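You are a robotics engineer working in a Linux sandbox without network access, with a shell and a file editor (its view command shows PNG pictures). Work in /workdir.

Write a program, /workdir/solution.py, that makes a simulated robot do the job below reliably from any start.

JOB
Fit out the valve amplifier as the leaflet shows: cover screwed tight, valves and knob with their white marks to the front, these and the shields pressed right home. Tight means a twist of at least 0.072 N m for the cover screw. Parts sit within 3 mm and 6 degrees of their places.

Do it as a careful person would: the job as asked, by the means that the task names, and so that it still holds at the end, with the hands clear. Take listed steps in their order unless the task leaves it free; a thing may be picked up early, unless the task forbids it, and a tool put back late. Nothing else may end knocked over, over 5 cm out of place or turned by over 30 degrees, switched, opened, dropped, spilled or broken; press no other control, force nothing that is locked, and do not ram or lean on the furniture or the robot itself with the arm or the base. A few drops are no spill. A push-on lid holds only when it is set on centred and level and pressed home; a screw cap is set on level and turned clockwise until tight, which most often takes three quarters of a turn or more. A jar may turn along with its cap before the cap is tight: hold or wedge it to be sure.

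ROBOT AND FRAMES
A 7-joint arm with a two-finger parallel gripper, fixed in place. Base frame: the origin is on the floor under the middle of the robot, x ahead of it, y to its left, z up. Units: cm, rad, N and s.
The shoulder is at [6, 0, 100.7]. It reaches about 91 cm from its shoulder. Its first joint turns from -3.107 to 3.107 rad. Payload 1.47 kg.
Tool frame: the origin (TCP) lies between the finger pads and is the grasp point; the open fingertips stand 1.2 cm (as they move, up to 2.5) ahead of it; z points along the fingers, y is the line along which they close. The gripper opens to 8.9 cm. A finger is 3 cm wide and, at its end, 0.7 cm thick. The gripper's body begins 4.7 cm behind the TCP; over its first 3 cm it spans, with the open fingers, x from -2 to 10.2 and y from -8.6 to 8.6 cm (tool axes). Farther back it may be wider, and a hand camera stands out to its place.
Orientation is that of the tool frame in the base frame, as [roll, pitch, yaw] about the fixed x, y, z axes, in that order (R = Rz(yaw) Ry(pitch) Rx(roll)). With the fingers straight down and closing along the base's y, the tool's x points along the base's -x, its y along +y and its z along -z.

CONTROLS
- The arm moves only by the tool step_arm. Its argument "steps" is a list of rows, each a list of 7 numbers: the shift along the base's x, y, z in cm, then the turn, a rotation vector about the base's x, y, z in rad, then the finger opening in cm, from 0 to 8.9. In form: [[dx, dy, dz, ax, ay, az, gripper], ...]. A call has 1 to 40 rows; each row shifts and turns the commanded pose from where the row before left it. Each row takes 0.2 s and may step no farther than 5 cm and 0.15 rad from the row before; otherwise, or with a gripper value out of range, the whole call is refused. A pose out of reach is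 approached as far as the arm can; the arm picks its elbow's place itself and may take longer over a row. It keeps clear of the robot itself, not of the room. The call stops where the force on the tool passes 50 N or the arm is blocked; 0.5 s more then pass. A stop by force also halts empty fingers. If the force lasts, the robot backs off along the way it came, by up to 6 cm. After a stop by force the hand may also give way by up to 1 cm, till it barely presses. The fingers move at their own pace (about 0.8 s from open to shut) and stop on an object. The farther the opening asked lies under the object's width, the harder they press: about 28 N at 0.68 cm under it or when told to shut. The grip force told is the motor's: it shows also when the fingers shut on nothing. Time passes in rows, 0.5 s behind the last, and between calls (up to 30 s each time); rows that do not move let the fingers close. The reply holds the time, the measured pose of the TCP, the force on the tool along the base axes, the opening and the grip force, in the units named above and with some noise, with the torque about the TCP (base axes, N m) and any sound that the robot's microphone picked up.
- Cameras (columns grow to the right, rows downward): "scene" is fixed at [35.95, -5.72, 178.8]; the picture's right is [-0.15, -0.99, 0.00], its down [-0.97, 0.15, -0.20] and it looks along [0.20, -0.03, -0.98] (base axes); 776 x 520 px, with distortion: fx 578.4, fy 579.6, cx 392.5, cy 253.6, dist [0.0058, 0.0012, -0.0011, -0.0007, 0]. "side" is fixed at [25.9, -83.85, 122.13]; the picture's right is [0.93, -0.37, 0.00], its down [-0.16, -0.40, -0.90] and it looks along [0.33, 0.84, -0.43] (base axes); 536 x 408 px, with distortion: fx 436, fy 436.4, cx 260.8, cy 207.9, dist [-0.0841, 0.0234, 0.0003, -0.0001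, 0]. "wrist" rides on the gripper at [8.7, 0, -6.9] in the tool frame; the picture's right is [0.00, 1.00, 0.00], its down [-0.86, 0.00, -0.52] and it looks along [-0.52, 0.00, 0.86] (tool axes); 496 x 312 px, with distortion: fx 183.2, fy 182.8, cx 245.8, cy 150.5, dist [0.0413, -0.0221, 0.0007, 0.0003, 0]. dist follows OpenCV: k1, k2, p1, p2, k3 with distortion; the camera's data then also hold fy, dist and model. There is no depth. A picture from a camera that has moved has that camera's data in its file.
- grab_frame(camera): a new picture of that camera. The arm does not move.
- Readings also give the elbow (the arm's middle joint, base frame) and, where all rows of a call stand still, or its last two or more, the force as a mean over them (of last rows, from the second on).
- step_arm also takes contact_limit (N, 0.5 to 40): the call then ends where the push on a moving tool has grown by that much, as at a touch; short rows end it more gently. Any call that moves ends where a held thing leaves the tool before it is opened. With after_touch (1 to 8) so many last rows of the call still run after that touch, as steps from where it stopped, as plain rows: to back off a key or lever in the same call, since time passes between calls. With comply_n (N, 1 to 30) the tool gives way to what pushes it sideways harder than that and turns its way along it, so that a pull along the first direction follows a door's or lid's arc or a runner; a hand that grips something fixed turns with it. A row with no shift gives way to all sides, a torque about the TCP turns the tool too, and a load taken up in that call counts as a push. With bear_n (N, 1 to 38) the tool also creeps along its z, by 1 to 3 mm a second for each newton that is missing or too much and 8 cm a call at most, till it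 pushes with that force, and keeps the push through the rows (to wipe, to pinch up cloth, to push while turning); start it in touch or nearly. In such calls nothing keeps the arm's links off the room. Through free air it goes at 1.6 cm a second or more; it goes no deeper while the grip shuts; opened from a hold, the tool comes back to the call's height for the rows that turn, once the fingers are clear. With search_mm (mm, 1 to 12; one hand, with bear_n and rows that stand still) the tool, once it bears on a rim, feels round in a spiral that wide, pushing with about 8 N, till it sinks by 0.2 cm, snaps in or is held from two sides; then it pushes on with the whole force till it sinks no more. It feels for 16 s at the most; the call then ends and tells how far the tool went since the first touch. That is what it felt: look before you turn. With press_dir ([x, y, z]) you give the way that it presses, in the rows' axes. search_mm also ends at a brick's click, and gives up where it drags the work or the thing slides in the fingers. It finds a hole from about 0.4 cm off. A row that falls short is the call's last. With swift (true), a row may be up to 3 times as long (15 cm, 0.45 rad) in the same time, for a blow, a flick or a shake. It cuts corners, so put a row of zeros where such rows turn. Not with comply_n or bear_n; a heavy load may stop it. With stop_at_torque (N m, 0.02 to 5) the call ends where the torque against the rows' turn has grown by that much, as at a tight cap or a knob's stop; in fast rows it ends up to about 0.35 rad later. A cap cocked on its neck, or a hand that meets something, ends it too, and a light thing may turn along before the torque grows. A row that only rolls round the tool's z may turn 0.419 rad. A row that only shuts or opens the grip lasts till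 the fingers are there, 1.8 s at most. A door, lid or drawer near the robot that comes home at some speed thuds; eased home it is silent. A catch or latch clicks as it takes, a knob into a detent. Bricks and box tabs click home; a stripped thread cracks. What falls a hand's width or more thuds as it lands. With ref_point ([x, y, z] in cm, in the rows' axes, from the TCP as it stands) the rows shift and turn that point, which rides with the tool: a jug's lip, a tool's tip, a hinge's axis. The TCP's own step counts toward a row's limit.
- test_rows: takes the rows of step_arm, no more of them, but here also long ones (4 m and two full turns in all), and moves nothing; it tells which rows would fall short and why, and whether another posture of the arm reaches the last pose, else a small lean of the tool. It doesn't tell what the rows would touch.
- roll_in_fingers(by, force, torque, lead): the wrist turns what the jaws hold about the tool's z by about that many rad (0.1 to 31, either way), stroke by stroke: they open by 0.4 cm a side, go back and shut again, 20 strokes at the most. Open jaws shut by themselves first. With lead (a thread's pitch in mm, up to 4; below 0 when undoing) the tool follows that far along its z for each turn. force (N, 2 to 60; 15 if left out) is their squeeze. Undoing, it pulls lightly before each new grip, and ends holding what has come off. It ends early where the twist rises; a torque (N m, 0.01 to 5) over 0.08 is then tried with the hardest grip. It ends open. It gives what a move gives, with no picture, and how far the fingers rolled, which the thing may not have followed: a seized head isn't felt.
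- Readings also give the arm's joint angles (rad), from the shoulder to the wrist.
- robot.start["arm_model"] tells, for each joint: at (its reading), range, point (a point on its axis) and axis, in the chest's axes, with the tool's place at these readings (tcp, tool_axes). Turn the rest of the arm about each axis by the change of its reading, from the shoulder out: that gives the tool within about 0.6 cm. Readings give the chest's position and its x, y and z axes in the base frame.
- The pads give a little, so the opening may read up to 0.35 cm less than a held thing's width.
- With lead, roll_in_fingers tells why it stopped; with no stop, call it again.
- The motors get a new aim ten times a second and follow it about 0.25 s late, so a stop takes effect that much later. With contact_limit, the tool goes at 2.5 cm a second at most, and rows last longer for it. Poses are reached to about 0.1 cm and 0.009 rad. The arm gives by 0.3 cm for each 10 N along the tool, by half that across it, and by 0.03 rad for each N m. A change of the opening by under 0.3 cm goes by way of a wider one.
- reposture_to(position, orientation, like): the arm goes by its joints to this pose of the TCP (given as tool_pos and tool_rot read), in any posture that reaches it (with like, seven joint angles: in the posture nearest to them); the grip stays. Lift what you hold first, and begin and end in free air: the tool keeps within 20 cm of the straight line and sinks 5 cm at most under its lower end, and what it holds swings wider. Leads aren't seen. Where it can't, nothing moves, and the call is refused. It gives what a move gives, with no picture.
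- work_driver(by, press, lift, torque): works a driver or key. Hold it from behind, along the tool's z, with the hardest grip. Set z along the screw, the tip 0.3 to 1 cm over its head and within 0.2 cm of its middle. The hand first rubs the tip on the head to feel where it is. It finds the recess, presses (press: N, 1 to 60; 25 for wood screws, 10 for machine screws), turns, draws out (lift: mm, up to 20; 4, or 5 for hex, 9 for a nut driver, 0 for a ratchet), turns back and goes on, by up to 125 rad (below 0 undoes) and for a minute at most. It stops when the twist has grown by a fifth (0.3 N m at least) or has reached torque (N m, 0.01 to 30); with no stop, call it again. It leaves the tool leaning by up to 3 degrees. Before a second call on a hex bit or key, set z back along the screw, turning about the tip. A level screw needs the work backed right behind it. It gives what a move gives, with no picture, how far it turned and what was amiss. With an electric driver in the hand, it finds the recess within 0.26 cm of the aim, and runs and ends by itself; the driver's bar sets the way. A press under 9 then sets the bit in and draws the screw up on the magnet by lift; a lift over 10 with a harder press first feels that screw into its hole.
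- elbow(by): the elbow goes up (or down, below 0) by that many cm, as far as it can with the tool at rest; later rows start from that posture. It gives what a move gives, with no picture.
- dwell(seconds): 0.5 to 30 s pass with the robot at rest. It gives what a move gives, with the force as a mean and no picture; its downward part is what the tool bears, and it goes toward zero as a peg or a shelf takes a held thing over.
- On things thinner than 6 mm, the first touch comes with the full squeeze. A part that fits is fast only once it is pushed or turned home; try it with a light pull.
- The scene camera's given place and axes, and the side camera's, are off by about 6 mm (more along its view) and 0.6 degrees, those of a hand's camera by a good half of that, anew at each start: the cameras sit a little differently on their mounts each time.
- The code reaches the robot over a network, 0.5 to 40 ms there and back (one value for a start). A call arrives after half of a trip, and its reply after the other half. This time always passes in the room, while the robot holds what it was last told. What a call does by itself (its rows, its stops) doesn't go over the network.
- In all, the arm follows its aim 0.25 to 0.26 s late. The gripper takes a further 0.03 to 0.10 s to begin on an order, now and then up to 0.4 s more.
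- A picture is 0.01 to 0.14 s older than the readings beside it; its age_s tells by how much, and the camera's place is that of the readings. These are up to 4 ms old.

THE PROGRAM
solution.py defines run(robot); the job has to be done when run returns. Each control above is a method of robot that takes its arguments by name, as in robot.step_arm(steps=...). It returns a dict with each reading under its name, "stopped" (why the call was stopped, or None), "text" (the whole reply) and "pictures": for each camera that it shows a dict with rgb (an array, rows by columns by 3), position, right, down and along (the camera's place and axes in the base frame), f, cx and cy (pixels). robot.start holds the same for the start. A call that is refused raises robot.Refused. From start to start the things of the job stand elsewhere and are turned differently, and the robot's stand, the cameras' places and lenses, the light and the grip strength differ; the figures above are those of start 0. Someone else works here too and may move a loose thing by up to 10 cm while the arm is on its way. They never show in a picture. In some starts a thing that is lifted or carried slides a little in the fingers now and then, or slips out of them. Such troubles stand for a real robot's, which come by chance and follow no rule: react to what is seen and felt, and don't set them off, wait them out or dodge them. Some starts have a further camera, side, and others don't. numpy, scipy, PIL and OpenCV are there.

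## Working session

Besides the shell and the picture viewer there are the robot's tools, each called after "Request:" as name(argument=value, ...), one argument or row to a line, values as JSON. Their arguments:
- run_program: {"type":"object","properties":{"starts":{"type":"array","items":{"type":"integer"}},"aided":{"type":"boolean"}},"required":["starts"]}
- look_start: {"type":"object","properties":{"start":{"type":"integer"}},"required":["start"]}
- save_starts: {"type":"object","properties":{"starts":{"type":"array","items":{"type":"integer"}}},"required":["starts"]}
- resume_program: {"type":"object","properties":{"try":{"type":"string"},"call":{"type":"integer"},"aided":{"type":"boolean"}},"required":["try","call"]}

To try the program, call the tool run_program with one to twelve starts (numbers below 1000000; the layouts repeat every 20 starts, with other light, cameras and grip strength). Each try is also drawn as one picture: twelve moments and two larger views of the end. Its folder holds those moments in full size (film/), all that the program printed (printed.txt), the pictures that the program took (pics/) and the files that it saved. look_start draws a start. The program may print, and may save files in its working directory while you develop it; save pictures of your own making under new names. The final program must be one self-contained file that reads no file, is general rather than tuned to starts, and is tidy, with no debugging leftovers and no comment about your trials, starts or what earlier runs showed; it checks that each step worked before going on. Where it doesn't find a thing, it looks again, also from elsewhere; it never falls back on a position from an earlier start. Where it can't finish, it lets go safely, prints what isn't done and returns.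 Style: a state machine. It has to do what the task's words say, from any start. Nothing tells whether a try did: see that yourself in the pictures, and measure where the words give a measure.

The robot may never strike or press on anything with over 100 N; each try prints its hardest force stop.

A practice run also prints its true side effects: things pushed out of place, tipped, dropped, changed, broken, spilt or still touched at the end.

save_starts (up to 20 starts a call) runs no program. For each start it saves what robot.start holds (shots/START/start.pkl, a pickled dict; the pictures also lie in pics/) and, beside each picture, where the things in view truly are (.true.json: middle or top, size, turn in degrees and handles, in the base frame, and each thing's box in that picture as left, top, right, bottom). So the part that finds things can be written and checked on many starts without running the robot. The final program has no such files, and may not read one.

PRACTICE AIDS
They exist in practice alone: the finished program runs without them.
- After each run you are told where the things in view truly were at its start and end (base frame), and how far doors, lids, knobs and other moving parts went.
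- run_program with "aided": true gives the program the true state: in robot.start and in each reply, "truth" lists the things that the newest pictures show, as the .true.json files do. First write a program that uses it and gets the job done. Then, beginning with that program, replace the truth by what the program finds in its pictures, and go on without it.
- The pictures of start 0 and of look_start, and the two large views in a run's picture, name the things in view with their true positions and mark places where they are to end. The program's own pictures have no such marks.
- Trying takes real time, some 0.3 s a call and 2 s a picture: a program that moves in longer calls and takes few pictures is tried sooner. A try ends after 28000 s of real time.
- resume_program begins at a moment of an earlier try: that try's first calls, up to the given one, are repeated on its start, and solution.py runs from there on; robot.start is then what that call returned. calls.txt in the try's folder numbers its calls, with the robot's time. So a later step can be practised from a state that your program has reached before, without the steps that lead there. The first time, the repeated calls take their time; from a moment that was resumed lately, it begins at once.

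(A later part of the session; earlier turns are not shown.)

```bash
cd /workdir; sed -n 322,426p src/f_job.py; cat src/a_head.py
```

```text
            return State.PUT_BACK if self.action == 'put back' else State.TUMBLE if self.hold.kind in FALLEN else State.CARRY
        if self.action == 'put back':
            self.undone.append(self.steps[0])
            return self.step_done()
        if self.place in self.world.fitted:
            return State.CHECK
        if self.lost is not None and self.place.kind in WAYS:
            return State.SEEK
        return State.APPROACH if self.astray else State.LOCATE

    def locate(self):
        """Look at where a part of the kind should stand, from several sides if need be, and choose the part and its hold."""
        kind = self.place.kind
        height, slant = (22.0, 0.7) if kind in VALVES else (42.0, 0.4) if kind == 'tool' else (27.0, 0.4)
        self.arm.opening = 8.9
        self.raise_elbow()
        for aim in sorted(self.world.of_kind(kind), key=lambda thing: math.dist(thing.foot, self.arm.position)):
            front = aim.yaw if kind in VALVES else self.kin.azimuth(aim.foot) + math.pi
            for side in (front if kind in (*VALVES, 'tool') else None, front + 0.8, front - 0.8, front + 1.7, front - 1.7):
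                if not self.go_to_see(aim.foot, height, side, slant):
                    continue
                picture = self.eyes.hand()
                fresh = self.eyes.take_stock(picture, aim.foot, 17.0)
                offers = [thing for holder in fresh for thing in [holder, *self.world.contents(holder)] if thing.kind == kind]
                if kind == 'tool' and not offers:       # from close by it may hide its stand
                    offers = [aim]
                seen = [self.eyes.part(picture, offer, 0.9 if kind == 'tool' else 0.35) for offer in offers]
                parts = [part for part, whole in seen if whole]
                options = [(*self.planner.choose_hold(part, self.place), part) for part in parts]
                if options:
                    _, self.hold, self.part = min(options, key=lambda option: option[0])
                    if self.hold is None:
                        raise Trouble(f'the hand has no room at the {kind}')
                    return State.APPROACH
        self.world.doubt(HOLDER.get(kind, kind))
        if kind in WAYS and self.troubles > 1:      # it may have been knocked over
            return State.SEEK
        raise Trouble(f'no {kind} is found')

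    def approach(self):
        """Hover at the part and measure it from close by."""
        self.arm.opening = self.hold.opening
        self.go(self.planner.hover(self.hold.pose(self.part.foot, self.part.yaw), self.part))
        seen, _ = self.eyes.part(self.eyes.hand(), self.part, 0.6)
        if seen is None or math.dist(seen.foot, self.part.foot) > 0.5 or abs(wrap(seen.yaw - self.part.yaw)) > 0.3:
            raise Trouble(f'the {self.part.kind} no longer stands as it did')
        self.part = seen
        return State.GRASP

    def grasp(self):
        """Go in, shut the fingers and draw the part out."""
        arm, part = self.arm, self.part
        grasp = self.hold.pose(part.foot, part.yaw)
        arm.line(self.planner.hover(grasp, part))
        arrived = arm.line(grasp, touch=4.0)
        self.cramped = not arrived and arm.position[2] - grasp[2] > self.hold.spare_depth()
        if self.cramped:
            raise Trouble(f'the hand touched something on its way to the {part.kind}')
        if arrived:
            arm.align(grasp, np.array([0.0, 0.0, 1.5]), 0.08)
        arm.fingers(self.hold.width - 1.0)
        self.check_grip()
        self.hold = replace(self.hold, foot=arm.axes.T @ (part.foot - arm.position) * [1, 0, 1])
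        seen = self.eyes.held(self.eyes.hand(), self.hold)
        if seen is not None and abs((seen.top() - self.hold.top()) @ tool_axes(0.0, self.hold.lean)[0]) > 0.8:
            raise Trouble(f'the {part.kind} has been moved')
        # Little of the knob or the screwdriver shows in the fingers, so only changes from this view will count.
        self.bias = (seen if seen and part.kind in ('knob', 'tool') else self.hold, self.hold)
        self.holding, self.astray, self.lost, arm.snapped = True, False, None, False
        self.world.take(part)
        free = arm.line(shifted(grasp, UP * self.world.pull_out(part)), pace=0.6, touch=20.0)
        self.check_grip()
        if not free:
            raise Trouble(f'the {part.kind} does not come free')
        return State.NEXT

    def carry(self):
        """Bring the part over its place, and look at how it sits in the fingers and where the chassis is."""
        self.yaw, _ = self.planner.choose_yaw(self.hold, self.place)
        for _ in range(3):
            self.go(self.over(self.place.clear + 2.0))
            former = self.hold
            self.picture = self.look_holding()
            chassis = self.eyes.fit_chassis(self.picture, self.world.chassis)
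            moved = chassis.score > CHASSIS_FIT and self.follow_chassis(chassis, 0.45)
            if not moved and math.dist(former.foot, self.hold.foot) < 0.4 and abs(former.spin - self.hold.spin) < 0.07:
                break
        return {'cover': State.SET_DOWN, 'screw': State.FEEL_IN, 'tool': State.DRIVE}.get(self.place.kind, State.PRESS_IN)

    def set_down(self):
        """Lower the cover to the deck, and centre it on its posts from just above."""
        self.lower()
        rest = self.foot_height()
        if abs(rest) > 0.4:
            raise Trouble('the cover does not come down on the deck')
        self.arm.align(self.over(rest + 0.1), self.hold.foot, 0.025)
        self.check_grip()
        return State.RELEASE

    def feel_in(self):
        """Peck with the screw until it is in the cover's hole, then slide it over the post until it drops in."""
        arm, place = self.arm, self.place
        cover = fit_thing(self.picture, self.world.at_home(PLACES[0]), 0.6, 0.1)
        hole = self.world.hole_offset(cover, place) * (cover.score > 0.5)       # the fingers may hide the cover
        spread = (0.16, 0.11)       # the screw leans most easily along the pads
"""Fit out the valve amplifier: cover, two screws, knob, rectifier, driver valves, shields, power valves.

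Units are cm, rad and N, in the robot's base frame. A hand pose is (x, y, z, yaw, tilt): the hand's camera
stands out toward yaw, and a positive tilt swings the fingers toward the camera's side. The chassis frame
has u toward its back and v toward its left; its front is -u.
"""
import itertools
import math
from dataclasses import dataclass, replace
from enum import Enum, auto

import cv2
import numpy as np
from scipy.optimize import least_squares
from scipy.spatial.transform import Rotation

# ---------------------------------------------------------------------------------------------------- the kit

BENCH_Z = 73.0          # nominal height of the bench; the chassis fit measures it
DECK = 5.8              # top of the chassis over the bench
POST = 5.0              # top of the cover's posts over the deck
PIN = 1.5               # length of a valve's pins
SCREW_TWIST = 0.1       # N m at which the screwdriver is stopped, well over the 0.072 that counts as tight
GIVE = 0.03             # cm that the arm gives for each N along the tool
CAMERA_IN_TOOL = np.array([8.673, -0.008, -6.957])
DOWN = np.array([0.0, 0.0, -1.0])
UP = -DOWN


@dataclass(frozen=True)
class Kind:
    """Shape of a thing: an upright box with rounded corners, which is a cylinder when half is (0, 0)."""
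    half: tuple
    radius: float
    height: float
    grip_at: float = 0.0    # height of the TCP over the thing's foot while it is held

    @property
    def width(self):
        return 2 * (self.half[1] + self.radius)


KINDS = {
    'chassis': Kind((10.0, 15.0), 0.0, DECK),
    'rack': Kind((10.5, 6.0), 0.0, 2.6),
    'block': Kind((3.6, 1.8), 0.0, 2.4),
    'stand': Kind((5.25, 3.5), 0.2, 7.0),
    'other stand': Kind((5.25, 3.5), 0.2, 7.0),
    'tool': Kind((1.7, 1.7), 0.4, 22.0, 18.4),      # the blue electric screwdriver that the leaflet shows
    'other tool': Kind((1.7, 1.7), 0.6, 22.0),      # the yellow one of the kit next door
    'cover': Kind((5.0, 2.8), 0.0, 5.2, 4.2),
    'screw': Kind((0.0, 0.0), 0.45, 2.0, 4.0),
    'knob': Kind((0.0, 0.0), 1.4, 1.8, 2.85),
    'rectifier': Kind((0.0, 0.0), 1.8, 10.9, 8.2),
    'driver': Kind((0.0, 0.0), 1.5, 9.0, 6.6),
    'shield': Kind((0.0, 0.0), 2.1, 8.1, 7.0),
    'power': Kind((0.0, 0.0), 2.3, 12.7, 9.2),
    # Parts that have fallen over count as kinds of their own; grip_at is the highest level that the pads can pinch.
    'lying screw': Kind((1.0, 0.45), 0.0, 0.64),
    'lying knob': Kind((0.9, 1.4), 0.0, 2.7, 1.35),
    'upturned knob': Kind((0.0, 0.0), 1.4, 1.8, 1.8),
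    'lying shield': Kind((4.05, 2.1), 0.0, 4.2, 2.1),
    'upturned shield': Kind((0.0, 0.0), 2.1, 8.1, 8.1),
    'cover on end': Kind((2.6, 2.8), 0.0, 10.0, 10.0),
    'cover on its side': Kind((5.0, 2.6), 0.0, 5.6, 5.6),
    'upturned cover': Kind((5.0, 2.8), 0.0, 5.2, 5.2),
}
# Which part that is, its turns about x and y in degrees, and at how many yaws a quarter turn about y brings it nearer upright.
FALLEN = {'lying screw': ('screw', 0, -81, 1), 'lying knob': ('knob', 0, -88, 1), 'upturned knob': ('knob', 0, 180, 18),
          'lying shield': ('shield', 0, -90, 1), 'upturned shield': ('shield', 0, 180, 18), 'cover on end': ('cover', 0, -90, 1),
          'cover on its side': ('cover', 90, 0, 2), 'upturned cover': ('cover', 0, 180, 2)}
WAYS = {part: [part] + [kind for kind in FALLEN if FALLEN[kind][0] == part] for part in ('cover', 'screw', 'knob', 'shield')}
VALVES = ('rectifier', 'driver', 'power')
MARKED = VALVES + ('knob',)
# What a holder is stocked with: kind, u, v and height of its foot in the holder's frame.
HOLES = {'rack': (('rectifier', 4.0, -3.6, 1.1), ('driver', -4.0, -3.6, 1.1), ('driver', -8.0, 3.6, 1.1),
                  ('power', 0.0, 3.6, 1.1), ('power', 8.0, 3.6, 1.1)),
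         'block': (('screw', -1.8, 0.0, 1.6), ('screw', 1.8, 0.0, 1.6)),
         'stand': (('tool', 0.0, 0.0, 0.6),), 'other stand': (('other tool', 0.0, 0.0, 0.6),)}
HOLDER = {kind: holder for holder, holes in HOLES.items() for kind, *_ in holes}
SUNK = {kind: KINDS[holder].height - foot for holder, holes in HOLES.items() for kind, _, _, foot in holes}
# What stands on the bare chassis: u, v, half sizes, radius, height over the deck.
FIXTURES = ((6.6, 11.8, 3.0, 3.0, 0.0, 5.2), (6.6, -11.8, 3.0, 3.0, 0.0, 5.2), (6.6, 0.0, 2.4, 4.5, 0.0, POST),
            (-6.0, 6.8, 0.0, 0.0, 1.9, 1.3), (-6.0, -6.8, 0.0, 0.0, 1.9, 1.3), (-6.6, 0.0, 0.0, 0.0, 0.3, 1.5))
OPEN_DECK = ((-1.0, 1.5), (-0.5, 6.0), (-1.5, 11.0), (-6.0, 12.0))      # u and v of level spots on it, to both sides


@dataclass(frozen=True)
class Place:
    """Where a part belongs. Heights are those of the part's foot over the deck."""
    name: str
    kind: str
    u: float
    v: float
    home: float             # when it is fitted
    meet: float             # where it first meets its counterpart
    clear: float            # where it passes over all that stands at the place

    @property
    def turn(self):
        """Yaw of the fitted part in the chassis frame; None where any will do."""
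        return math.pi if self.kind in MARKED else math.pi / 2 if self.kind == 'cover' else None


PLACES = (
    Place('cover', 'cover', 6.6, 0.0, 0.0, 0.0, POST),
    Place('right screw', 'screw', 6.6, -3.9, 4.1, 5.2, 5.2),
    Place('left screw', 'screw', 6.6, 3.9, 4.1, 5.2, 5.2),
    Place('knob', 'knob', -6.6, 0.0, 0.2, 1.5, 1.5),
    Place('rectifier', 'rectifier', -0.2, 0.0, -PIN, 0.0, 0.0),
    Place('right driver valve', 'driver', -6.0, -6.8, -PIN, 0.0, 1.3),
    Place('left driver valve', 'driver', -6.0, 6.8, -PIN, 0.0, 1.3),
    Place('right shield', 'shield', -6.0, -6.8, 0.0, 1.3, 7.6),
    Place('left shield', 'shield', -6.0, 6.8, 0.0, 1.3, 7.6),
    Place('right power valve', 'power', -0.4, -11.8, -PIN, 0.0, 0.0),
    Place('left power valve', 'power', -0.4, 11.8, -PIN, 0.0, 0.0),
)
# Where the screwdriver's tip works.
HEADS = tuple(replace(place, kind='tool', home=5.42, meet=5.92, clear=6.1) for place in PLACES if place.kind == 'screw')


def way_back(name, kind):
    """The place of a part that goes back to where it stood; heights count from its foot there."""
    return Place(name, kind, 0.0, 0.0, 0.0, SUNK.get(kind, 0.0), SUNK.get(kind, 0.0))


STEPS = (*(('fit', place) for place in PLACES[:3]), *(('tighten', head) for head in HEADS),
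         ('put back', way_back('screwdriver', 'tool')), *(('fit', place) for place in PLACES[3:]))


@dataclass(eq=False)
class Thing:
    """A thing on the bench. The yaw of a knob or a valve is the direction of its white mark."""
    kind: str
    foot: np.ndarray
    yaw: float = 0.0
    score: float = 0.0
    hole: tuple = None      # the holder's kind and the hole's number, for what stands in a holder

    def is_like(self, other):
        return other is not None and self.kind == other.kind and math.dist(self.foot, other.foot) < 1.7

    def point(self, u, v, w=0.0):
        return self.foot + rot_z(self.yaw) @ [u, v, w]

    def prism(self):
        shape = KINDS[self.kind]
        return *self.foot[:2], self.yaw, *shape.half, shape.radius, self.foot[2] + shape.height


class Trouble(Exception):
    """A step did not work; the state machine decides what follows."""


class NoWay(Trouble):
    """A move cannot be planned, and was not begun."""


# --------------------------------------------------------------------------------------------------- geometry

def wrap(angle):
    return (angle + math.pi) % (2 * math.pi) - math.pi


def unit(v):
    return v / np.maximum(np.linalg.norm(v, axis=-1, keepdims=True), 1e-9)


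def rot_z(angle):
    c, s = math.cos(angle), math.sin(angle)
    return np.array([[c, -s, 0.0], [s, c, 0.0], [0.0, 0.0, 1.0]])


def tool_axes(yaw, tilt):
    """Rotation matrices of the tool for one or many yaws and tilts."""
    yaw, tilt = np.broadcast_arrays(np.asarray(yaw, float), np.asarray(tilt, float))
    cy, sy, ct, st = np.cos(yaw), np.sin(yaw), np.cos(tilt), np.sin(tilt)
    return np.stack([np.stack([cy * ct, sy, cy * st], -1), np.stack([sy * ct, -cy, sy * st], -1),
                     np.stack([st, 0 * st, -ct], -1)], -2)


def own_frame(kind):
    """The part that a kind is a way of lying of, with its foot and axes in that kind's frame."""
    part, *turn, _ = FALLEN.get(kind, (kind, 0, 0, 1))
    axes = Rotation.from_euler('xy', turn, degrees=True).as_matrix()
    return part, (UP * KINDS[kind].height - axes[:, 2] * KINDS[part].height) / 2, axes


def shifted(pose, shift):
    return np.r_[pose[:3] + shift, pose[3:]]


def tip_length(opening):
    """How far the fingertips stand ahead of the TCP."""
    return float(np.interp(opening, [0.0, 3.0, 4.2, 5.6, 7.2, 8.9], [2.5, 2.5, 2.4, 2.2, 1.85, 1.25]))


@dataclass
class Hold:
    """How a part sits in the fingers."""
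    kind: str
    foot: np.ndarray        # the part's foot in the tool frame
    lean: float             # the tool's tilt at which the part is upright
    spin: float             # the part's yaw less the tool's
    snug: bool = False      # whether the fingers open only just wide enough

    @classmethod
    def planned(cls, kind, lean, spin, aside=0.0, higher=0.0):
        """The hold that keeps the fingertips' lower corner off whatever the part stands on."""
        shape, inward = KINDS[kind], tool_axes(0.0, lean).T
        if kind == 'screw':
            return cls(kind, np.array([-0.7 * np.sign(lean), 0.0, 2.5]) + inward @ DOWN * 1.5, lean, spin)
        if kind == 'knob':
            rise = 0.35 + higher + abs(math.sin(lean)) * (1.5 + aside * np.sign(lean))
            return cls(kind, np.array([aside, 0.0, 2.5]) + inward @ DOWN * rise, lean, spin)
        return cls(kind, inward @ [aside, 0.0, -shape.grip_at - higher], lean, spin)

    @classmethod
    def pinch(cls, kind, lean, spin, aside=0.0, snug=False):
        """A hold on a fallen part, aside of its middle by a share of what can be.

        One that tumbles the part takes an upper corner, so as to clear the ground before and after."""
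        shape, hold = KINDS[kind], cls(kind, np.zeros(3), lean, spin, snug)
        sine, cosine, depth = abs(math.sin(lean)), math.cos(lean), 1.5 if snug and not hold.tumbles else 3.0
        lowest = 1.0 if snug and kind == 'lying shield' else 0.3
        tips = rot_z(-spin)[:, 0] * aside * (shape.half[0] + 0.3) + UP * max(shape.grip_at - depth * cosine, lowest + 1.5 * sine)
        if hold.tumbles:
            tips[0] = min(3.0 * sine - shape.half[0], shape.half[0] + shape.radius - 0.3 - 1.5 * cosine)
        return replace(hold, foot=(0.0, 0.0, tip_length(hold.width)) - hold.axes() @ tips)

    @classmethod
    def press(cls, kind, lean, spin):
        """The shut fingertips, or their lower corner, on the middle of a part's top."""
        corner = np.array([-1.2 * np.clip(lean / 0.1, -1, 1), 0.0, 2.5])
        return cls(kind, corner + tool_axes(0.0, lean).T @ DOWN * KINDS[kind].height, lean, spin)

    @property
    def width(self):
        """How far apart the pads are on the part. A fallen one may also be taken by its ends."""
        shape = KINDS[self.kind]
        return 2 * (shape.half[0] + shape.radius) if self.kind in FALLEN and abs(math.sin(self.spin)) > 0.7 else shape.width

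    @property
    def opening(self):
        """How far the fingers open to take the part and to let it go."""
        slack = 0.7 if self.snug else 1.8 if self.kind in WAYS['cover'] else 2.4 if self.kind == 'tool' else 1.4
        return min(self.width + slack, 8.9)

    @property
    def tumbles(self):
        """Whether the hand leans enough to give a fallen part a quarter turn."""
        return abs(self.lean) > 0.45

    def tumbled(self):
        """This hold as it is when a fallen part is set down on its end, or else just as it lay."""
        shape = KINDS[self.kind]
        end = self.foot + self.axes() @ (shape.half[0] + shape.radius, 0.0, shape.height / 2)
        return replace(self, foot=end, lean=self.lean - math.copysign(math.pi / 2, self.lean)) if self.tumbles else self

    def pose(self, foot, yaw):
        """The hand pose that has the part upright, with this foot and yaw."""
        turn = yaw - self.spin
        return np.r_[foot - tool_axes(turn, self.lean) @ self.foot, turn, self.lean]

    def moved(self, before, after):
        """This hold, shifted and tilted as the one before is into the one after."""
        return replace(self, foot=self.foot + after.foot - before.foot, lean=self.lean + after.lean - before.lean)

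    def top(self):
        """The middle of the part's top in the tool frame."""
        return self.foot + self.axes()[:, 2] * KINDS[self.kind].height

    def bite(self):
        """How much of the part's height lies between the pads."""
        return KINDS[self.kind].height - (self.foot[2] - 2.5) / math.cos(self.lean)

    def spare_depth(self):
        """How far short of this hold the fingers may stop and still get a grip on a fallen part."""
        lowest = (self.axes().T @ ((0.0, 0.0, tip_length(self.width)) - self.foot))[2] - 1.5 * abs(math.sin(self.lean))
        return KINDS[self.kind].grip_at - lowest - (0.5 if 'lying' in self.kind else 1.5) if self.kind in FALLEN else -math.inf

    def axes(self):
        """The part's axes in the tool frame."""
        return tool_axes(0.0, self.lean).T @ rot_z(self.spin)

    def hidden_ahead(self, height):
        """How far ahead of the part a holder must stand, that far below it, to show past the part's top."""
        shape = KINDS[self.kind]
        ahead, _, below = tool_axes(0.0, self.lean) @ (self.top() - CAMERA_IN_TOOL) * (1, 1, -1)
        return max(12.0 + (ahead + shape.width / 2) / max(below, 1.0) * (shape.height + height - 7.0), 9.0)

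    def spheres(self):
        shape = KINDS[self.kind]
        if self.kind == 'cover':
            own = [(x, y, 1.4, 1.8) for x in (-3.7, -1.2, 1.2, 3.7) for y in (-1.5, 1.5)]
        elif self.kind in FALLEN:
            half = np.r_[np.add(shape.half, shape.radius), shape.height / 2]
            r = half.min()
            own = [(x, y, z + half[2], 1.25 * r) for x, y, z in itertools.product(*(np.linspace(r - h, h - r, 3) for h in half))]
        elif self.kind == 'tool':
            own = [(0.0, 0.0, z, 0.5) for z in (0.5, 2.0, 4.0, 6.0)] + [(0.0, 0.0, z, 2.6) for z in (10.0, 13.0, 16.0, 19.0, 20.5)]
        else:
            r = min(shape.radius, 1.2)
            own = [(0.0, 0.0, r, r)] + [(0.0, 0.0, z, shape.radius) for z in np.arange(3.0, shape.height - 1, 2.0)]
        own = np.array(own)
        return np.c_[own[:, :3] @ self.axes().T + self.foot, own[:, 3]]
```

```bash
cd /workdir; cat src/d_fit.py
```

```text
class Outline:
    """The edges of a kind that show from an eye point, as short strokes of three points in the kind's own frame."""

    def __init__(self, kind, eye):
        self.eye, self.facing, self.strokes = eye, math.atan2(eye[1], eye[0]), []
        shape = KINDS.get(kind)
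        if kind in FALLEN:
            part, foot, axes = own_frame(kind)
            look = Outline('screw in profile' if part == 'screw' else part, (eye - foot) @ axes)
            self.add(foot + np.array(look.strokes) @ axes.T)
        elif kind in HOLES:
            self.box(*shape.half, 0.0, shape.height, 1.2)
        elif kind == 'tool':
            self.screwdriver(shape.height)
        elif kind == 'cover':
            self.cover(shape)
        elif kind in VALVES:
            side, foot, neck, cap, disc = VALVE_LOOKS[kind]
            self.tube(side, PIN + 0.3, PIN + 2.4, foot=False)
            self.arc(foot, PIN, 1.25)
            self.arc(neck, PIN + 2.55, 0.9)
            self.arc(*cap)
            if math.dist(eye, UP * disc[1]) < 14.0:     # it shows only from close by
                self.arc(*disc)
        elif kind == 'shield':
            self.tube(2.07, 0.0, shape.height, 1.5, foot=False)
            self.rim(2.07, 0.0, eye[2] < 0.0)
            self.rim(2.07, shape.height, eye[2] > shape.height)
            if eye[2] > shape.height:
                self.arc(0.9, shape.height)
        elif kind == 'knob':
            self.tube(shape.radius, 0.0, shape.height, foot=False)
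            for z, facing in ((0.0, eye[2] < 0.0), (shape.height, eye[2] > shape.height)):
                if facing:
                    self.arc(shape.radius, z, 1.3, back=True)
                else:
                    self.rim(shape.radius, z, False)
        elif kind == 'screw in profile':
            self.tube(0.2, 0.0, 1.5, 0.3, foot=False)
            self.tube(0.45, 1.6, 1.9, 0.3, foot=False)
            self.arc(0.2, 0.0, 1.2, count=1)
            self.arc(0.4, 1.95, 1.2, count=3)
        elif kind == 'screw':
            self.arc(shape.radius, shape.height - 0.15)
            self.tube(0.2, 0.8, 1.2, 0.4, foot=False)
        elif kind == 'post':
            self.arc(0.55, 0.0)
            self.arc(0.25, 0.0)
        elif kind == 'chassis':
            for name, u, v, w in LANDMARKS:
                self.strokes += [stroke + (u, v, DECK + w) for stroke in Outline(name, eye - (u, v, DECK + w)).strokes]
        else:
            self.socket(kind)

    def cover(self, shape):
        """The edges of the faces that are turned to the eye, the far ones that show through its open side, and its top's marks."""
        middle, half = UP * shape.height / 2, np.array([*shape.half, shape.height / 2])
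        corners = {True: [], False: []}
        for axis, *signs in itertools.product(range(3), (-1, 1), (-1, 1)):
            near = (np.insert(signs, axis, 0) * (self.eye - middle) > half + 0.5).any()
            corners[near].append(np.array([np.insert(signs, axis, end) for end in (-1, 1)]))
        if self.eye[2] < -0.5:
            for ends in corners[False]:
                self.line(*(middle + (half - WALL) * ends), 0.5)
            self.strokes = [stroke for stroke in self.strokes if
                            (np.abs(np.cross(stroke[1], self.eye)[1::-1] / (self.eye[2] - stroke[1, 2])) < half[:2] - 2 * WALL).all()]
        for ends in corners[True]:
            self.line(*(middle + half * ends), 1.0)
        if self.eye[2] > shape.height + 0.5:
            if abs(unit(self.eye - 2 * middle)[0]) < 0.75:
                for u, side in itertools.product(SLOTS, (-0.15, 0.15)):
                    self.line((u + side, -1.5, shape.height), (u + side, 1.5, shape.height), 1.5)
            else:       # seen along their row, the slots run into one patch
                self.box(SLOTS[-1] + 0.2, 1.7, None, shape.height, 0.8)
            for u in (-3.9, 3.9):
                self.arc(0.3, shape.height, centre=(u, 0.0))

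    def screwdriver(self, top):
        """The white cross on its top, the rims of its body and the body's two outer edges."""
        for turn in (rot_z(quarter * math.pi / 2) for quarter in range(4)):
            for side in (-0.12, 0.12):
                self.line(turn @ (0.18, side, top), turn @ (0.5, side, top), 0.16)
            self.line(turn @ (0.53, -0.08, top), turn @ (0.53, 0.08, top), 0.16)
            facing = self.eye @ turn[:, 0] > 2.1
            self.line(*(turn @ (2.08, end, TOOL_SKIRT if facing else top - 0.3) for end in (-1.5, 1.5)), 0.5)
            if facing != (self.eye @ turn[:, 1] > 2.1):
                self.line(turn @ (2.0, 2.0, TOOL_SKIRT + 0.5), turn @ (2.0, 2.0, top - 1.0), 2.0)

    def socket(self, kind):
        """The pin holes of a socket, or the dots round the knob's shaft, with the white dot in front."""
        if kind == 'dial':
            dots = [(1.85, angle, 0.13) for angle in range(-120, 151, 30)] + [(1.85, 180, 0.25)]
        elif kind == 'small socket':
            dots = [(0.963, angle, 0.22) for angle in (180, 90, -90, 30, -30)] + [(2.4, 180, 0.25)]
        else:
            dots = [(0.8, 44, 0.25), (0.8, -44, 0.25), (0.826, 134, 0.25), (0.826, -134, 0.25), (2.4, 180, 0.25)]
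            self.arc(1.6, 0.0)
        for distance, angle, radius in dots:
            self.arc(radius, 0.0, centre=(rot_z(math.radians(angle)) @ [distance, 0, 0])[:2])

    def add(self, points):
        self.strokes += list(points.reshape(-1, 3, 3))

    def line(self, a, b, step):
        count = 3 * max(1, round(math.dist(a, b) / step))
        self.add(np.asarray(a, float) + np.outer((np.arange(count) + 0.5) / count, np.subtract(b, a)))

    def rim(self, radius, z, whole):
        self.arc(radius, z, math.pi if whole else math.acos(min(radius / math.hypot(*self.eye[:2]), 1.0)))

    def arc(self, radius, z, span=math.pi, centre=(0.0, 0.0), back=False, count=None):
        count = 3 * (count or max(6 if span > 3 else 4, round(2 * span * radius / 0.6)))
        angles = self.facing + math.pi * back + span * (2 * (np.arange(count) + 0.5) / count - 1)
        self.add(np.stack([centre[0] + radius * np.cos(angles), centre[1] + radius * np.sin(angles), np.full(count, z)], 1))

    def tube(self, radius, low, high, step=0.6, foot=True):
        edge = math.acos(min(radius / math.hypot(*self.eye[:2]), 1.0))
        for angle in (self.facing - edge, self.facing + edge):
            self.line(rot_z(angle) @ [radius, 0, low], rot_z(angle) @ [radius, 0, high], step)
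        if foot:
            self.arc(radius, low, edge)

    def box(self, half_u, half_v, low, high, step):
        corners = np.array([(-half_u, -half_v), (half_u, -half_v), (half_u, half_v), (-half_u, half_v)])
        for a, b in zip(corners, np.roll(corners, -1, 0)):
            self.line((*a, high), (*b, high), step)
            if low is not None and (self.eye[:2] - (a + b) / 2) @ unit(a + b) > 1.0:
                self.line((*a, low), (*b, low), step)


# Landmarks on the bare chassis: look, u, v, height over the deck.
LANDMARKS = (('socket', -0.2, 0.0, 0.04), ('socket', -0.4, 11.8, 0.04), ('socket', -0.4, -11.8, 0.04),
             ('small socket', -6.0, 6.8, 0.04), ('small socket', -6.0, -6.8, 0.04), ('dial', -6.6, 0.0, 0.01),
             ('post', 6.6, 3.9, POST), ('post', 6.6, -3.9, POST))


def level_freedoms(shift, turn=0.0):
    """How far a standing thing may be from where it is expected: rows of a shift and a turn."""
    return np.array([[shift, 0, 0, 0, 0, 0], [0, shift, 0, 0, 0, 0], [0, 0, 0, 0, 0, turn]])[:3 if turn else 2]


def fit_outline(picture, kind, foot, axes, freedoms, hidden=None):
    """Move a thing within its freedoms until its edges lie on the picture's: foot, axes and a score from 0 to 1."""
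    amounts, score = np.zeros(len(freedoms)), 0.0

    def placed(amount):
        twist = amount @ freedoms
        return foot + twist[:3], Rotation.from_rotvec(twist[3:]).as_matrix() @ axes

    for pixel_step in (1.2, 0.5, 0.2, 0.08):
        at, turned = placed(amounts)
        own = np.array(Outline(kind, (picture.place - at) @ turned).strokes)
        clear = picture.shows(at + own @ turned.T).all(1)
        if hidden is not None:
            clear &= ~hidden(at + own[:, 1] @ turned.T)
        if clear.sum() < max(6, 0.3 * len(own)):
            return foot, axes, 0.0
        own = own[clear]
        pixels = picture.project(at + own @ turned.T)
        along = unit(pixels[:, 2] - pixels[:, 0])
        moves = np.array([picture.project(a + own @ t.T) - pixels for a, t in map(placed, amounts + 0.1 * np.eye(len(amounts)))]) * 10
        steps = pixel_step / np.maximum(np.abs(moves).max((1, 2, 3)), 1.0)
        counts = np.minimum(np.ceil(1 / steps), 14) if pixel_step > 1 else np.full(len(steps), 3)
        steps = 1 / counts if pixel_step > 1 else steps
        grid = np.array(list(itertools.product(*(np.arange(-n, n + 1) * step for n, step in zip(counts, steps)))))
        trials = (pixels + np.tensordot(grid, moves, 1)).reshape(len(grid), -1, 2).astype(np.float32)
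        slope_x, slope_y = (cv2.remap(image, trials, None, cv2.INTER_LINEAR).reshape(len(grid), -1, 3, 3).mean(2)
                            for image in picture.slopes)
        contrast = np.linalg.norm(slope_x * along[:, 1:] - slope_y * along[:, :1], axis=2)
        scores = (contrast / (contrast + 0.05)).mean(1)
        best = np.argmax(scores - 0.02 * ((amounts + grid) ** 2).sum(1))
        amounts, score = amounts + grid[best], float(scores[best])
    return *placed(amounts), score


def fit_thing(picture, thing, shift, turn=0.0, hidden=None):
    """A standing thing as the picture has it."""
    foot, axes, score = fit_outline(picture, thing.kind, thing.foot, rot_z(thing.yaw), level_freedoms(shift, turn), hidden)
    return replace(thing, foot=foot, yaw=math.atan2(axes[1, 0], axes[0, 0]), score=score)


def find_mark(picture, kind, foot, axes):
    """Direction of the white mark in the part's own frame, and how clearly it stands out."""
    step = math.radians(1.5)
    eye = (picture.place - foot) @ axes
    angles = math.atan2(eye[1], eye[0]) + np.arange(-120, 120) * step
    if kind == 'knob':
        rings, width, span = [(r, KINDS[kind].height) for r in np.linspace(0.65, 1.2, 6)], 16, 120
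    else:
        rings, width, span = [(VALVE_LOOKS[kind][0] + 0.01, z) for z in np.linspace(PIN + 0.6, PIN + 2.1, 8)], 10, 38
    own = np.array([np.stack([r * np.cos(angles), r * np.sin(angles), np.full(len(angles), z)], 1) for r, z in rings])
    points = foot + own @ axes.T
    # On a driver valve's cream base, light and shade outdo the mark; there it is told by being less warm.
    whiteness = np.log(picture.rgb.astype(np.float32) + 12.0) @ np.float32([-(kind == 'driver'), 0.0, 1.0])
    rows = picture.sample(cv2.GaussianBlur(whiteness, (0, 0), 0.5), points)
    flanks = np.roll(rows, width, 1), np.roll(rows, -width, 1)
    ridge = np.median(np.where(picture.shows(points), rows - np.maximum(*flanks), 0.0), axis=0)
    best = 120 - span + int(np.argmax(ridge[120 - span:120 + span + 1]))
    around = np.arange(best - width, best + width + 1)
    profile = rows.mean(0).take(around, mode='wrap')
    profile -= np.linspace(profile[0], profile[-1], len(profile))
    weights = np.maximum(profile - 0.4 * profile.max(), 0) + 1e-9
    return wrap(angles[0] + step * (weights @ around) / weights.sum()), float(ridge[best]) * (abs(best - 120) < span - 1 or span == 120)


def find_line(picture, foot, axes, reach):
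    """The white line on a knob, near the knob's own x: its direction, the knob's foot as it tells, and the match."""
    step, margin = 0.02, round(reach / 0.02)
    along, across = np.meshgrid(np.arange(-10 - margin, 59 + margin) * step, np.arange(-22 - margin, 23 + margin) * step)
    bar = ((along > 0.25) & (np.abs(across) < 0.13)).astype(np.float32)
    template = cv2.GaussianBlur(bar, (0, 0), 0.07 / step)[margin:-margin, margin:-margin]
    own, grey = np.stack([along, across, np.full(bar.shape, KINDS['knob'].height)], -1), picture.rgb.astype(np.float32).mean(2)
    matches = []
    for angle in np.radians(np.arange(-20, 20.1, 0.5)):
        turned = axes @ rot_z(angle)
        scores = cv2.matchTemplate(picture.sample(grey, foot + own @ turned.T), template, cv2.TM_CCOEFF_NORMED)
        _, score, _, at = cv2.minMaxLoc(scores)
        matches.append((angle, foot + turned[:, :2] @ (np.array(at) - margin) * step, score))
    return max(matches, key=lambda found: found[2])


def fit_screwdriver(picture, foot, axes):
    """The held screwdriver, whose x is toward the camera: foot, axes and the match.

    The white cross on its top gives the place of that end, and the lower edge of its blue body gives the tilt.
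    Where that edge is out of sight, it is taken to have turned about the pads."""
    height, step = KINDS['tool'].height, 0.03
    top, red = foot + axes[:, 2] * height, np.log(picture.rgb[..., 0].astype(np.float32) + 12.0)
    plane = np.stack(np.meshgrid(*[np.arange(-70, 71) * step] * 2), -1)
    cross = ((np.abs(plane).max(2) < 0.53) & (np.abs(plane).min(2) < 0.12)).astype(np.float32)
    template, matches = cv2.GaussianBlur(cross, (0, 0), 1.3)[45:-45, 45:-45], []
    for centre in top + np.outer(np.arange(-1.2, 1.21, 0.1), unit(top - picture.place)):
        scores = cv2.matchTemplate(picture.sample(red, centre + plane @ axes[:, :2].T), template, cv2.TM_CCOEFF_NORMED)
        _, score, _, (column, row) = cv2.minMaxLoc(scores)
        matches.append((score, *(centre + axes[:, 0] * (peak(scores, row, column)[0] - 45) * step)))
    scores, centres = np.array(matches)[:, 0], np.array(matches)[:, 1:]
    top, expected = np.average(centres, 0, np.maximum(scores - scores.max() + 0.02, 0)), top
    if (picture.place - top) @ axes[:, 0] < 2.7:
        axes = Rotation.from_rotvec(axes[:, 1] * ((top - expected) @ axes[:, 0]) / 4.1).as_matrix() @ axes
        return top - axes[:, 2] * height, axes, float(scores.max())
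    rgb = cv2.GaussianBlur(picture.rgb.astype(np.float32), (0, 0), 0.7)
    blue = (rgb[..., 2] - rgb[..., 0]) / (rgb[..., 2] + rgb[..., 0] + 20)
    tilted = Rotation.from_rotvec(np.outer(np.arange(0.2, -0.2, -0.002), axes[:, 1])).as_matrix() @ axes
    skirt = np.array([(2.08, y, TOOL_SKIRT - height) for y in (-1.2, -0.9, -0.6, 0.6, 0.9, 1.2)])
    profile = picture.sample(np.clip(blue - np.median(blue), 0.0, 0.3), top + np.einsum('nij,kj->nki', tilted, skirt)).mean(1)
    drop = profile[:-16] - profile[16:]
    axes = tilted[8 + round(np.average(np.arange(len(drop)), weights=np.maximum(drop - 0.7 * drop.max(), 0) + 1e-9))]
    return top - axes[:, 2] * height, axes, float(scores.max()) * (drop.max() > 0.05)


def calibrate(pictures, chassis, mount):
    """Correct the hand camera's mount and the chassis' pose together, from the landmarks in several views."""
    own = np.array([(u, v, DECK + w) for _, u, v, w in LANDMARKS])

    def landmarks(x):
        return x[6:9] + own @ rot_z(x[9]).T

    def misses(x):
        for picture in pictures:
            picture.remount(x[:6])
        predicted = [picture.project(landmarks(x), float) for picture in pictures]
        pixels = np.ravel([predicted[view][index] - pixel for view, index, pixel in seen])
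        return np.r_[pixels / (1 + (pixels / 0.5) ** 2) ** 0.25, 1.2 * x[:3], 100.0 * x[3:6], 1.5 * (x[8] - BENCH_Z)]

    x = np.r_[mount, chassis.foot, chassis.yaw]
    for shift in (0.3, 0.15):
        seen = []
        for view, picture in enumerate(pictures):
            picture.remount(x[:6])
            whole = fit_thing(picture, Thing('chassis', x[6:9], x[9]), 3 * shift, 0.1 * shift)
            for index, (name, *_) in enumerate(LANDMARKS):
                found = fit_thing(picture, Thing(name, whole.point(*own[index]), whole.yaw), shift)
                if found.score > 0.45:
                    seen.append((view, index, picture.project(found.foot, float)))
        if len(seen) < 4 * len(pictures):
            raise Trouble('too few landmarks of the chassis are in view')
        result = least_squares(misses, x)
        x = result.x
    return x[:6], Thing('chassis', x[6:9], wrap(x[9]), 1.0), float(np.median(np.abs(result.fun)))


def find_chassis(picture, centre, half):
    """The match whose sockets and posts fit best, or None."""
    fits = [fit_thing(picture, guess, 0.8, 0.07) for guess in search(picture, 'chassis', centre, half, 5)]
    best = max(fits, key=lambda thing: thing.score, default=None)
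    return best if best is not None and best.score > 0.48 else None


def distinct(things):
    """The best-scoring things, less those that overlap a better one."""
    kept = []
    for thing in sorted(things, key=lambda t: -t.score):
        if all(math.dist(thing.foot, other.foot) > 0.8 * KINDS[thing.kind].width for other in kept):
            kept.append(thing)
    return kept


def evidence(picture, kind, feet, yaw):
    """How far a picture's edges speak for or against a thing, at each of some feet that lie close together."""
    axes, middle = rot_z(yaw), feet.mean(0)
    strokes = np.array(Outline(kind, (picture.place - middle) @ axes).strokes) @ axes.T
    ends, pixels = picture.project(middle + strokes), picture.project(feet[:, None] + strokes[:, 1])
    cosine, sine = np.hsplit(unit(ends[:, 2] - ends[:, 0]), 2)
    slope_x, slope_y = (cv2.remap(image, pixels, None, cv2.INTER_LINEAR) for image in picture.slopes)
    across, along = (np.sqrt(np.einsum('ijk,ijk->ij', slope, slope))
                     for slope in (slope_x * sine - slope_y * cosine, slope_x * cosine + slope_y * sine))
    contrast = np.maximum(across - along, 0.0)
    return ((contrast / (contrast + 0.05) - 0.22) * cv2.remap(picture.free, pixels, None, cv2.INTER_NEAREST)).sum(1)


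def square(half, count):
    """Level offsets on a grid that reaches half to each side."""
    ticks = np.linspace(-half, half, count)
    return np.array([(x, y, 0.0) for x in ticks for y in ticks])


def is_hidden(points, eye, prisms):
    """Whether upright prisms stand between points and an eye above them."""
    sight = eye - points
    rays = points[:, None] + np.arange(0.2, 13.0, 0.8)[:, None] * (sight / sight[:, 2:])[:, None]
    return ((prism_gaps(rays, prisms) < 0) & (rays[..., 2, None] < prisms[:, 6])).any((1, 2))


class Hunt:
    """Looks for a lost part in pictures from several sides, in all the ways that it can lie."""
    STEPS = {'cover': 0.5, 'shield': 0.4, 'knob': 0.25, 'screw': 0.15}
    PROOF = {'cover': 15.0, 'shield': 6.0, 'knob': 7.0, 'screw': 3.0}

    def __init__(self, pictures, world):
        self.pictures, self.world, self.prisms = pictures, world, world.prisms()

    def find(self, part, spot, reach, guesses):
        """The best match among these guesses and on the ground within reach of a spot."""
        step, tiles = self.STEPS[part], math.ceil(reach / 3.5)
        matches = []
        for middle in spot + square(reach - reach / tiles, tiles):
            feet = self.world.ground(middle + square(reach / tiles - step / 2, round(2 * reach / tiles / step)))
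            matches += [self.best(kind, feet, np.arange(0.0, math.pi, self.yaw_step(kind, 1.3 * step))) for kind in WAYS[part]]
        matches = sorted(matches, key=lambda thing: -thing.score)[:8] + guesses
        matches = [self.polish(replace(thing, yaw=thing.yaw + flip), step) for thing in matches for flip in (0.0, math.pi)]
        return max(matches, key=lambda thing: thing.score)

    def best(self, kind, feet, yaws):
        """The best of these feet and yaws. A picture has no say where known things hide the part."""
        scores = np.zeros((len(yaws), len(feet)))
        for picture in self.pictures:
            if math.dist(picture.place, feet.mean(0)) > 4.0 + KINDS[kind].height:
                in_sight = ~is_hidden(feet + UP * KINDS[kind].height, picture.place, self.prisms)
                scores += np.array([evidence(picture, kind, feet, yaw) for yaw in yaws]) * in_sight / len(self.pictures)
        turn, at = np.unravel_index(np.argmax(scores), scores.shape)
        return Thing(kind, feet[at], wrap(yaws[turn]), float(scores[turn, at]))

    @staticmethod
    def yaw_step(kind, step):
        """The turn that shifts a kind's corners by a step; a full one for round things."""
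        shape = KINDS[kind]
        return step / math.hypot(*shape.half) if shape.half[0] else 2 * math.pi

    def polish(self, thing, step):
        for fine in (step / 2, step / 5):
            turns = np.arange(-2, 3) * self.yaw_step(thing.kind, fine) if KINDS[thing.kind].half[0] else np.zeros(1)
            thing = self.best(thing.kind, thing.foot + square(3 * fine, 7), thing.yaw + turns)
        if thing.kind in WAYS['knob']:
            thing.score += 8.0 * self.line_clarity(thing)
        return thing

    def line_clarity(self, knob):
        """A knob's outline is the same from both ends; how clearly does its white line show on the end taken for its top?"""
        _, foot, axes = own_frame(knob.kind)
        foot, axes = knob.point(*foot), rot_z(knob.yaw) @ axes
        facing = [picture for picture in self.pictures if unit(picture.place - foot) @ axes[:, 2] > 0.35]
        marks = [find_mark(picture, 'knob', foot, axes) for picture in facing] or [(0.0, 0.25)]
        return abs(np.mean([np.clip(clarity, 0.0, 0.6) * np.exp(1j * mark) for mark, clarity in marks]))
```

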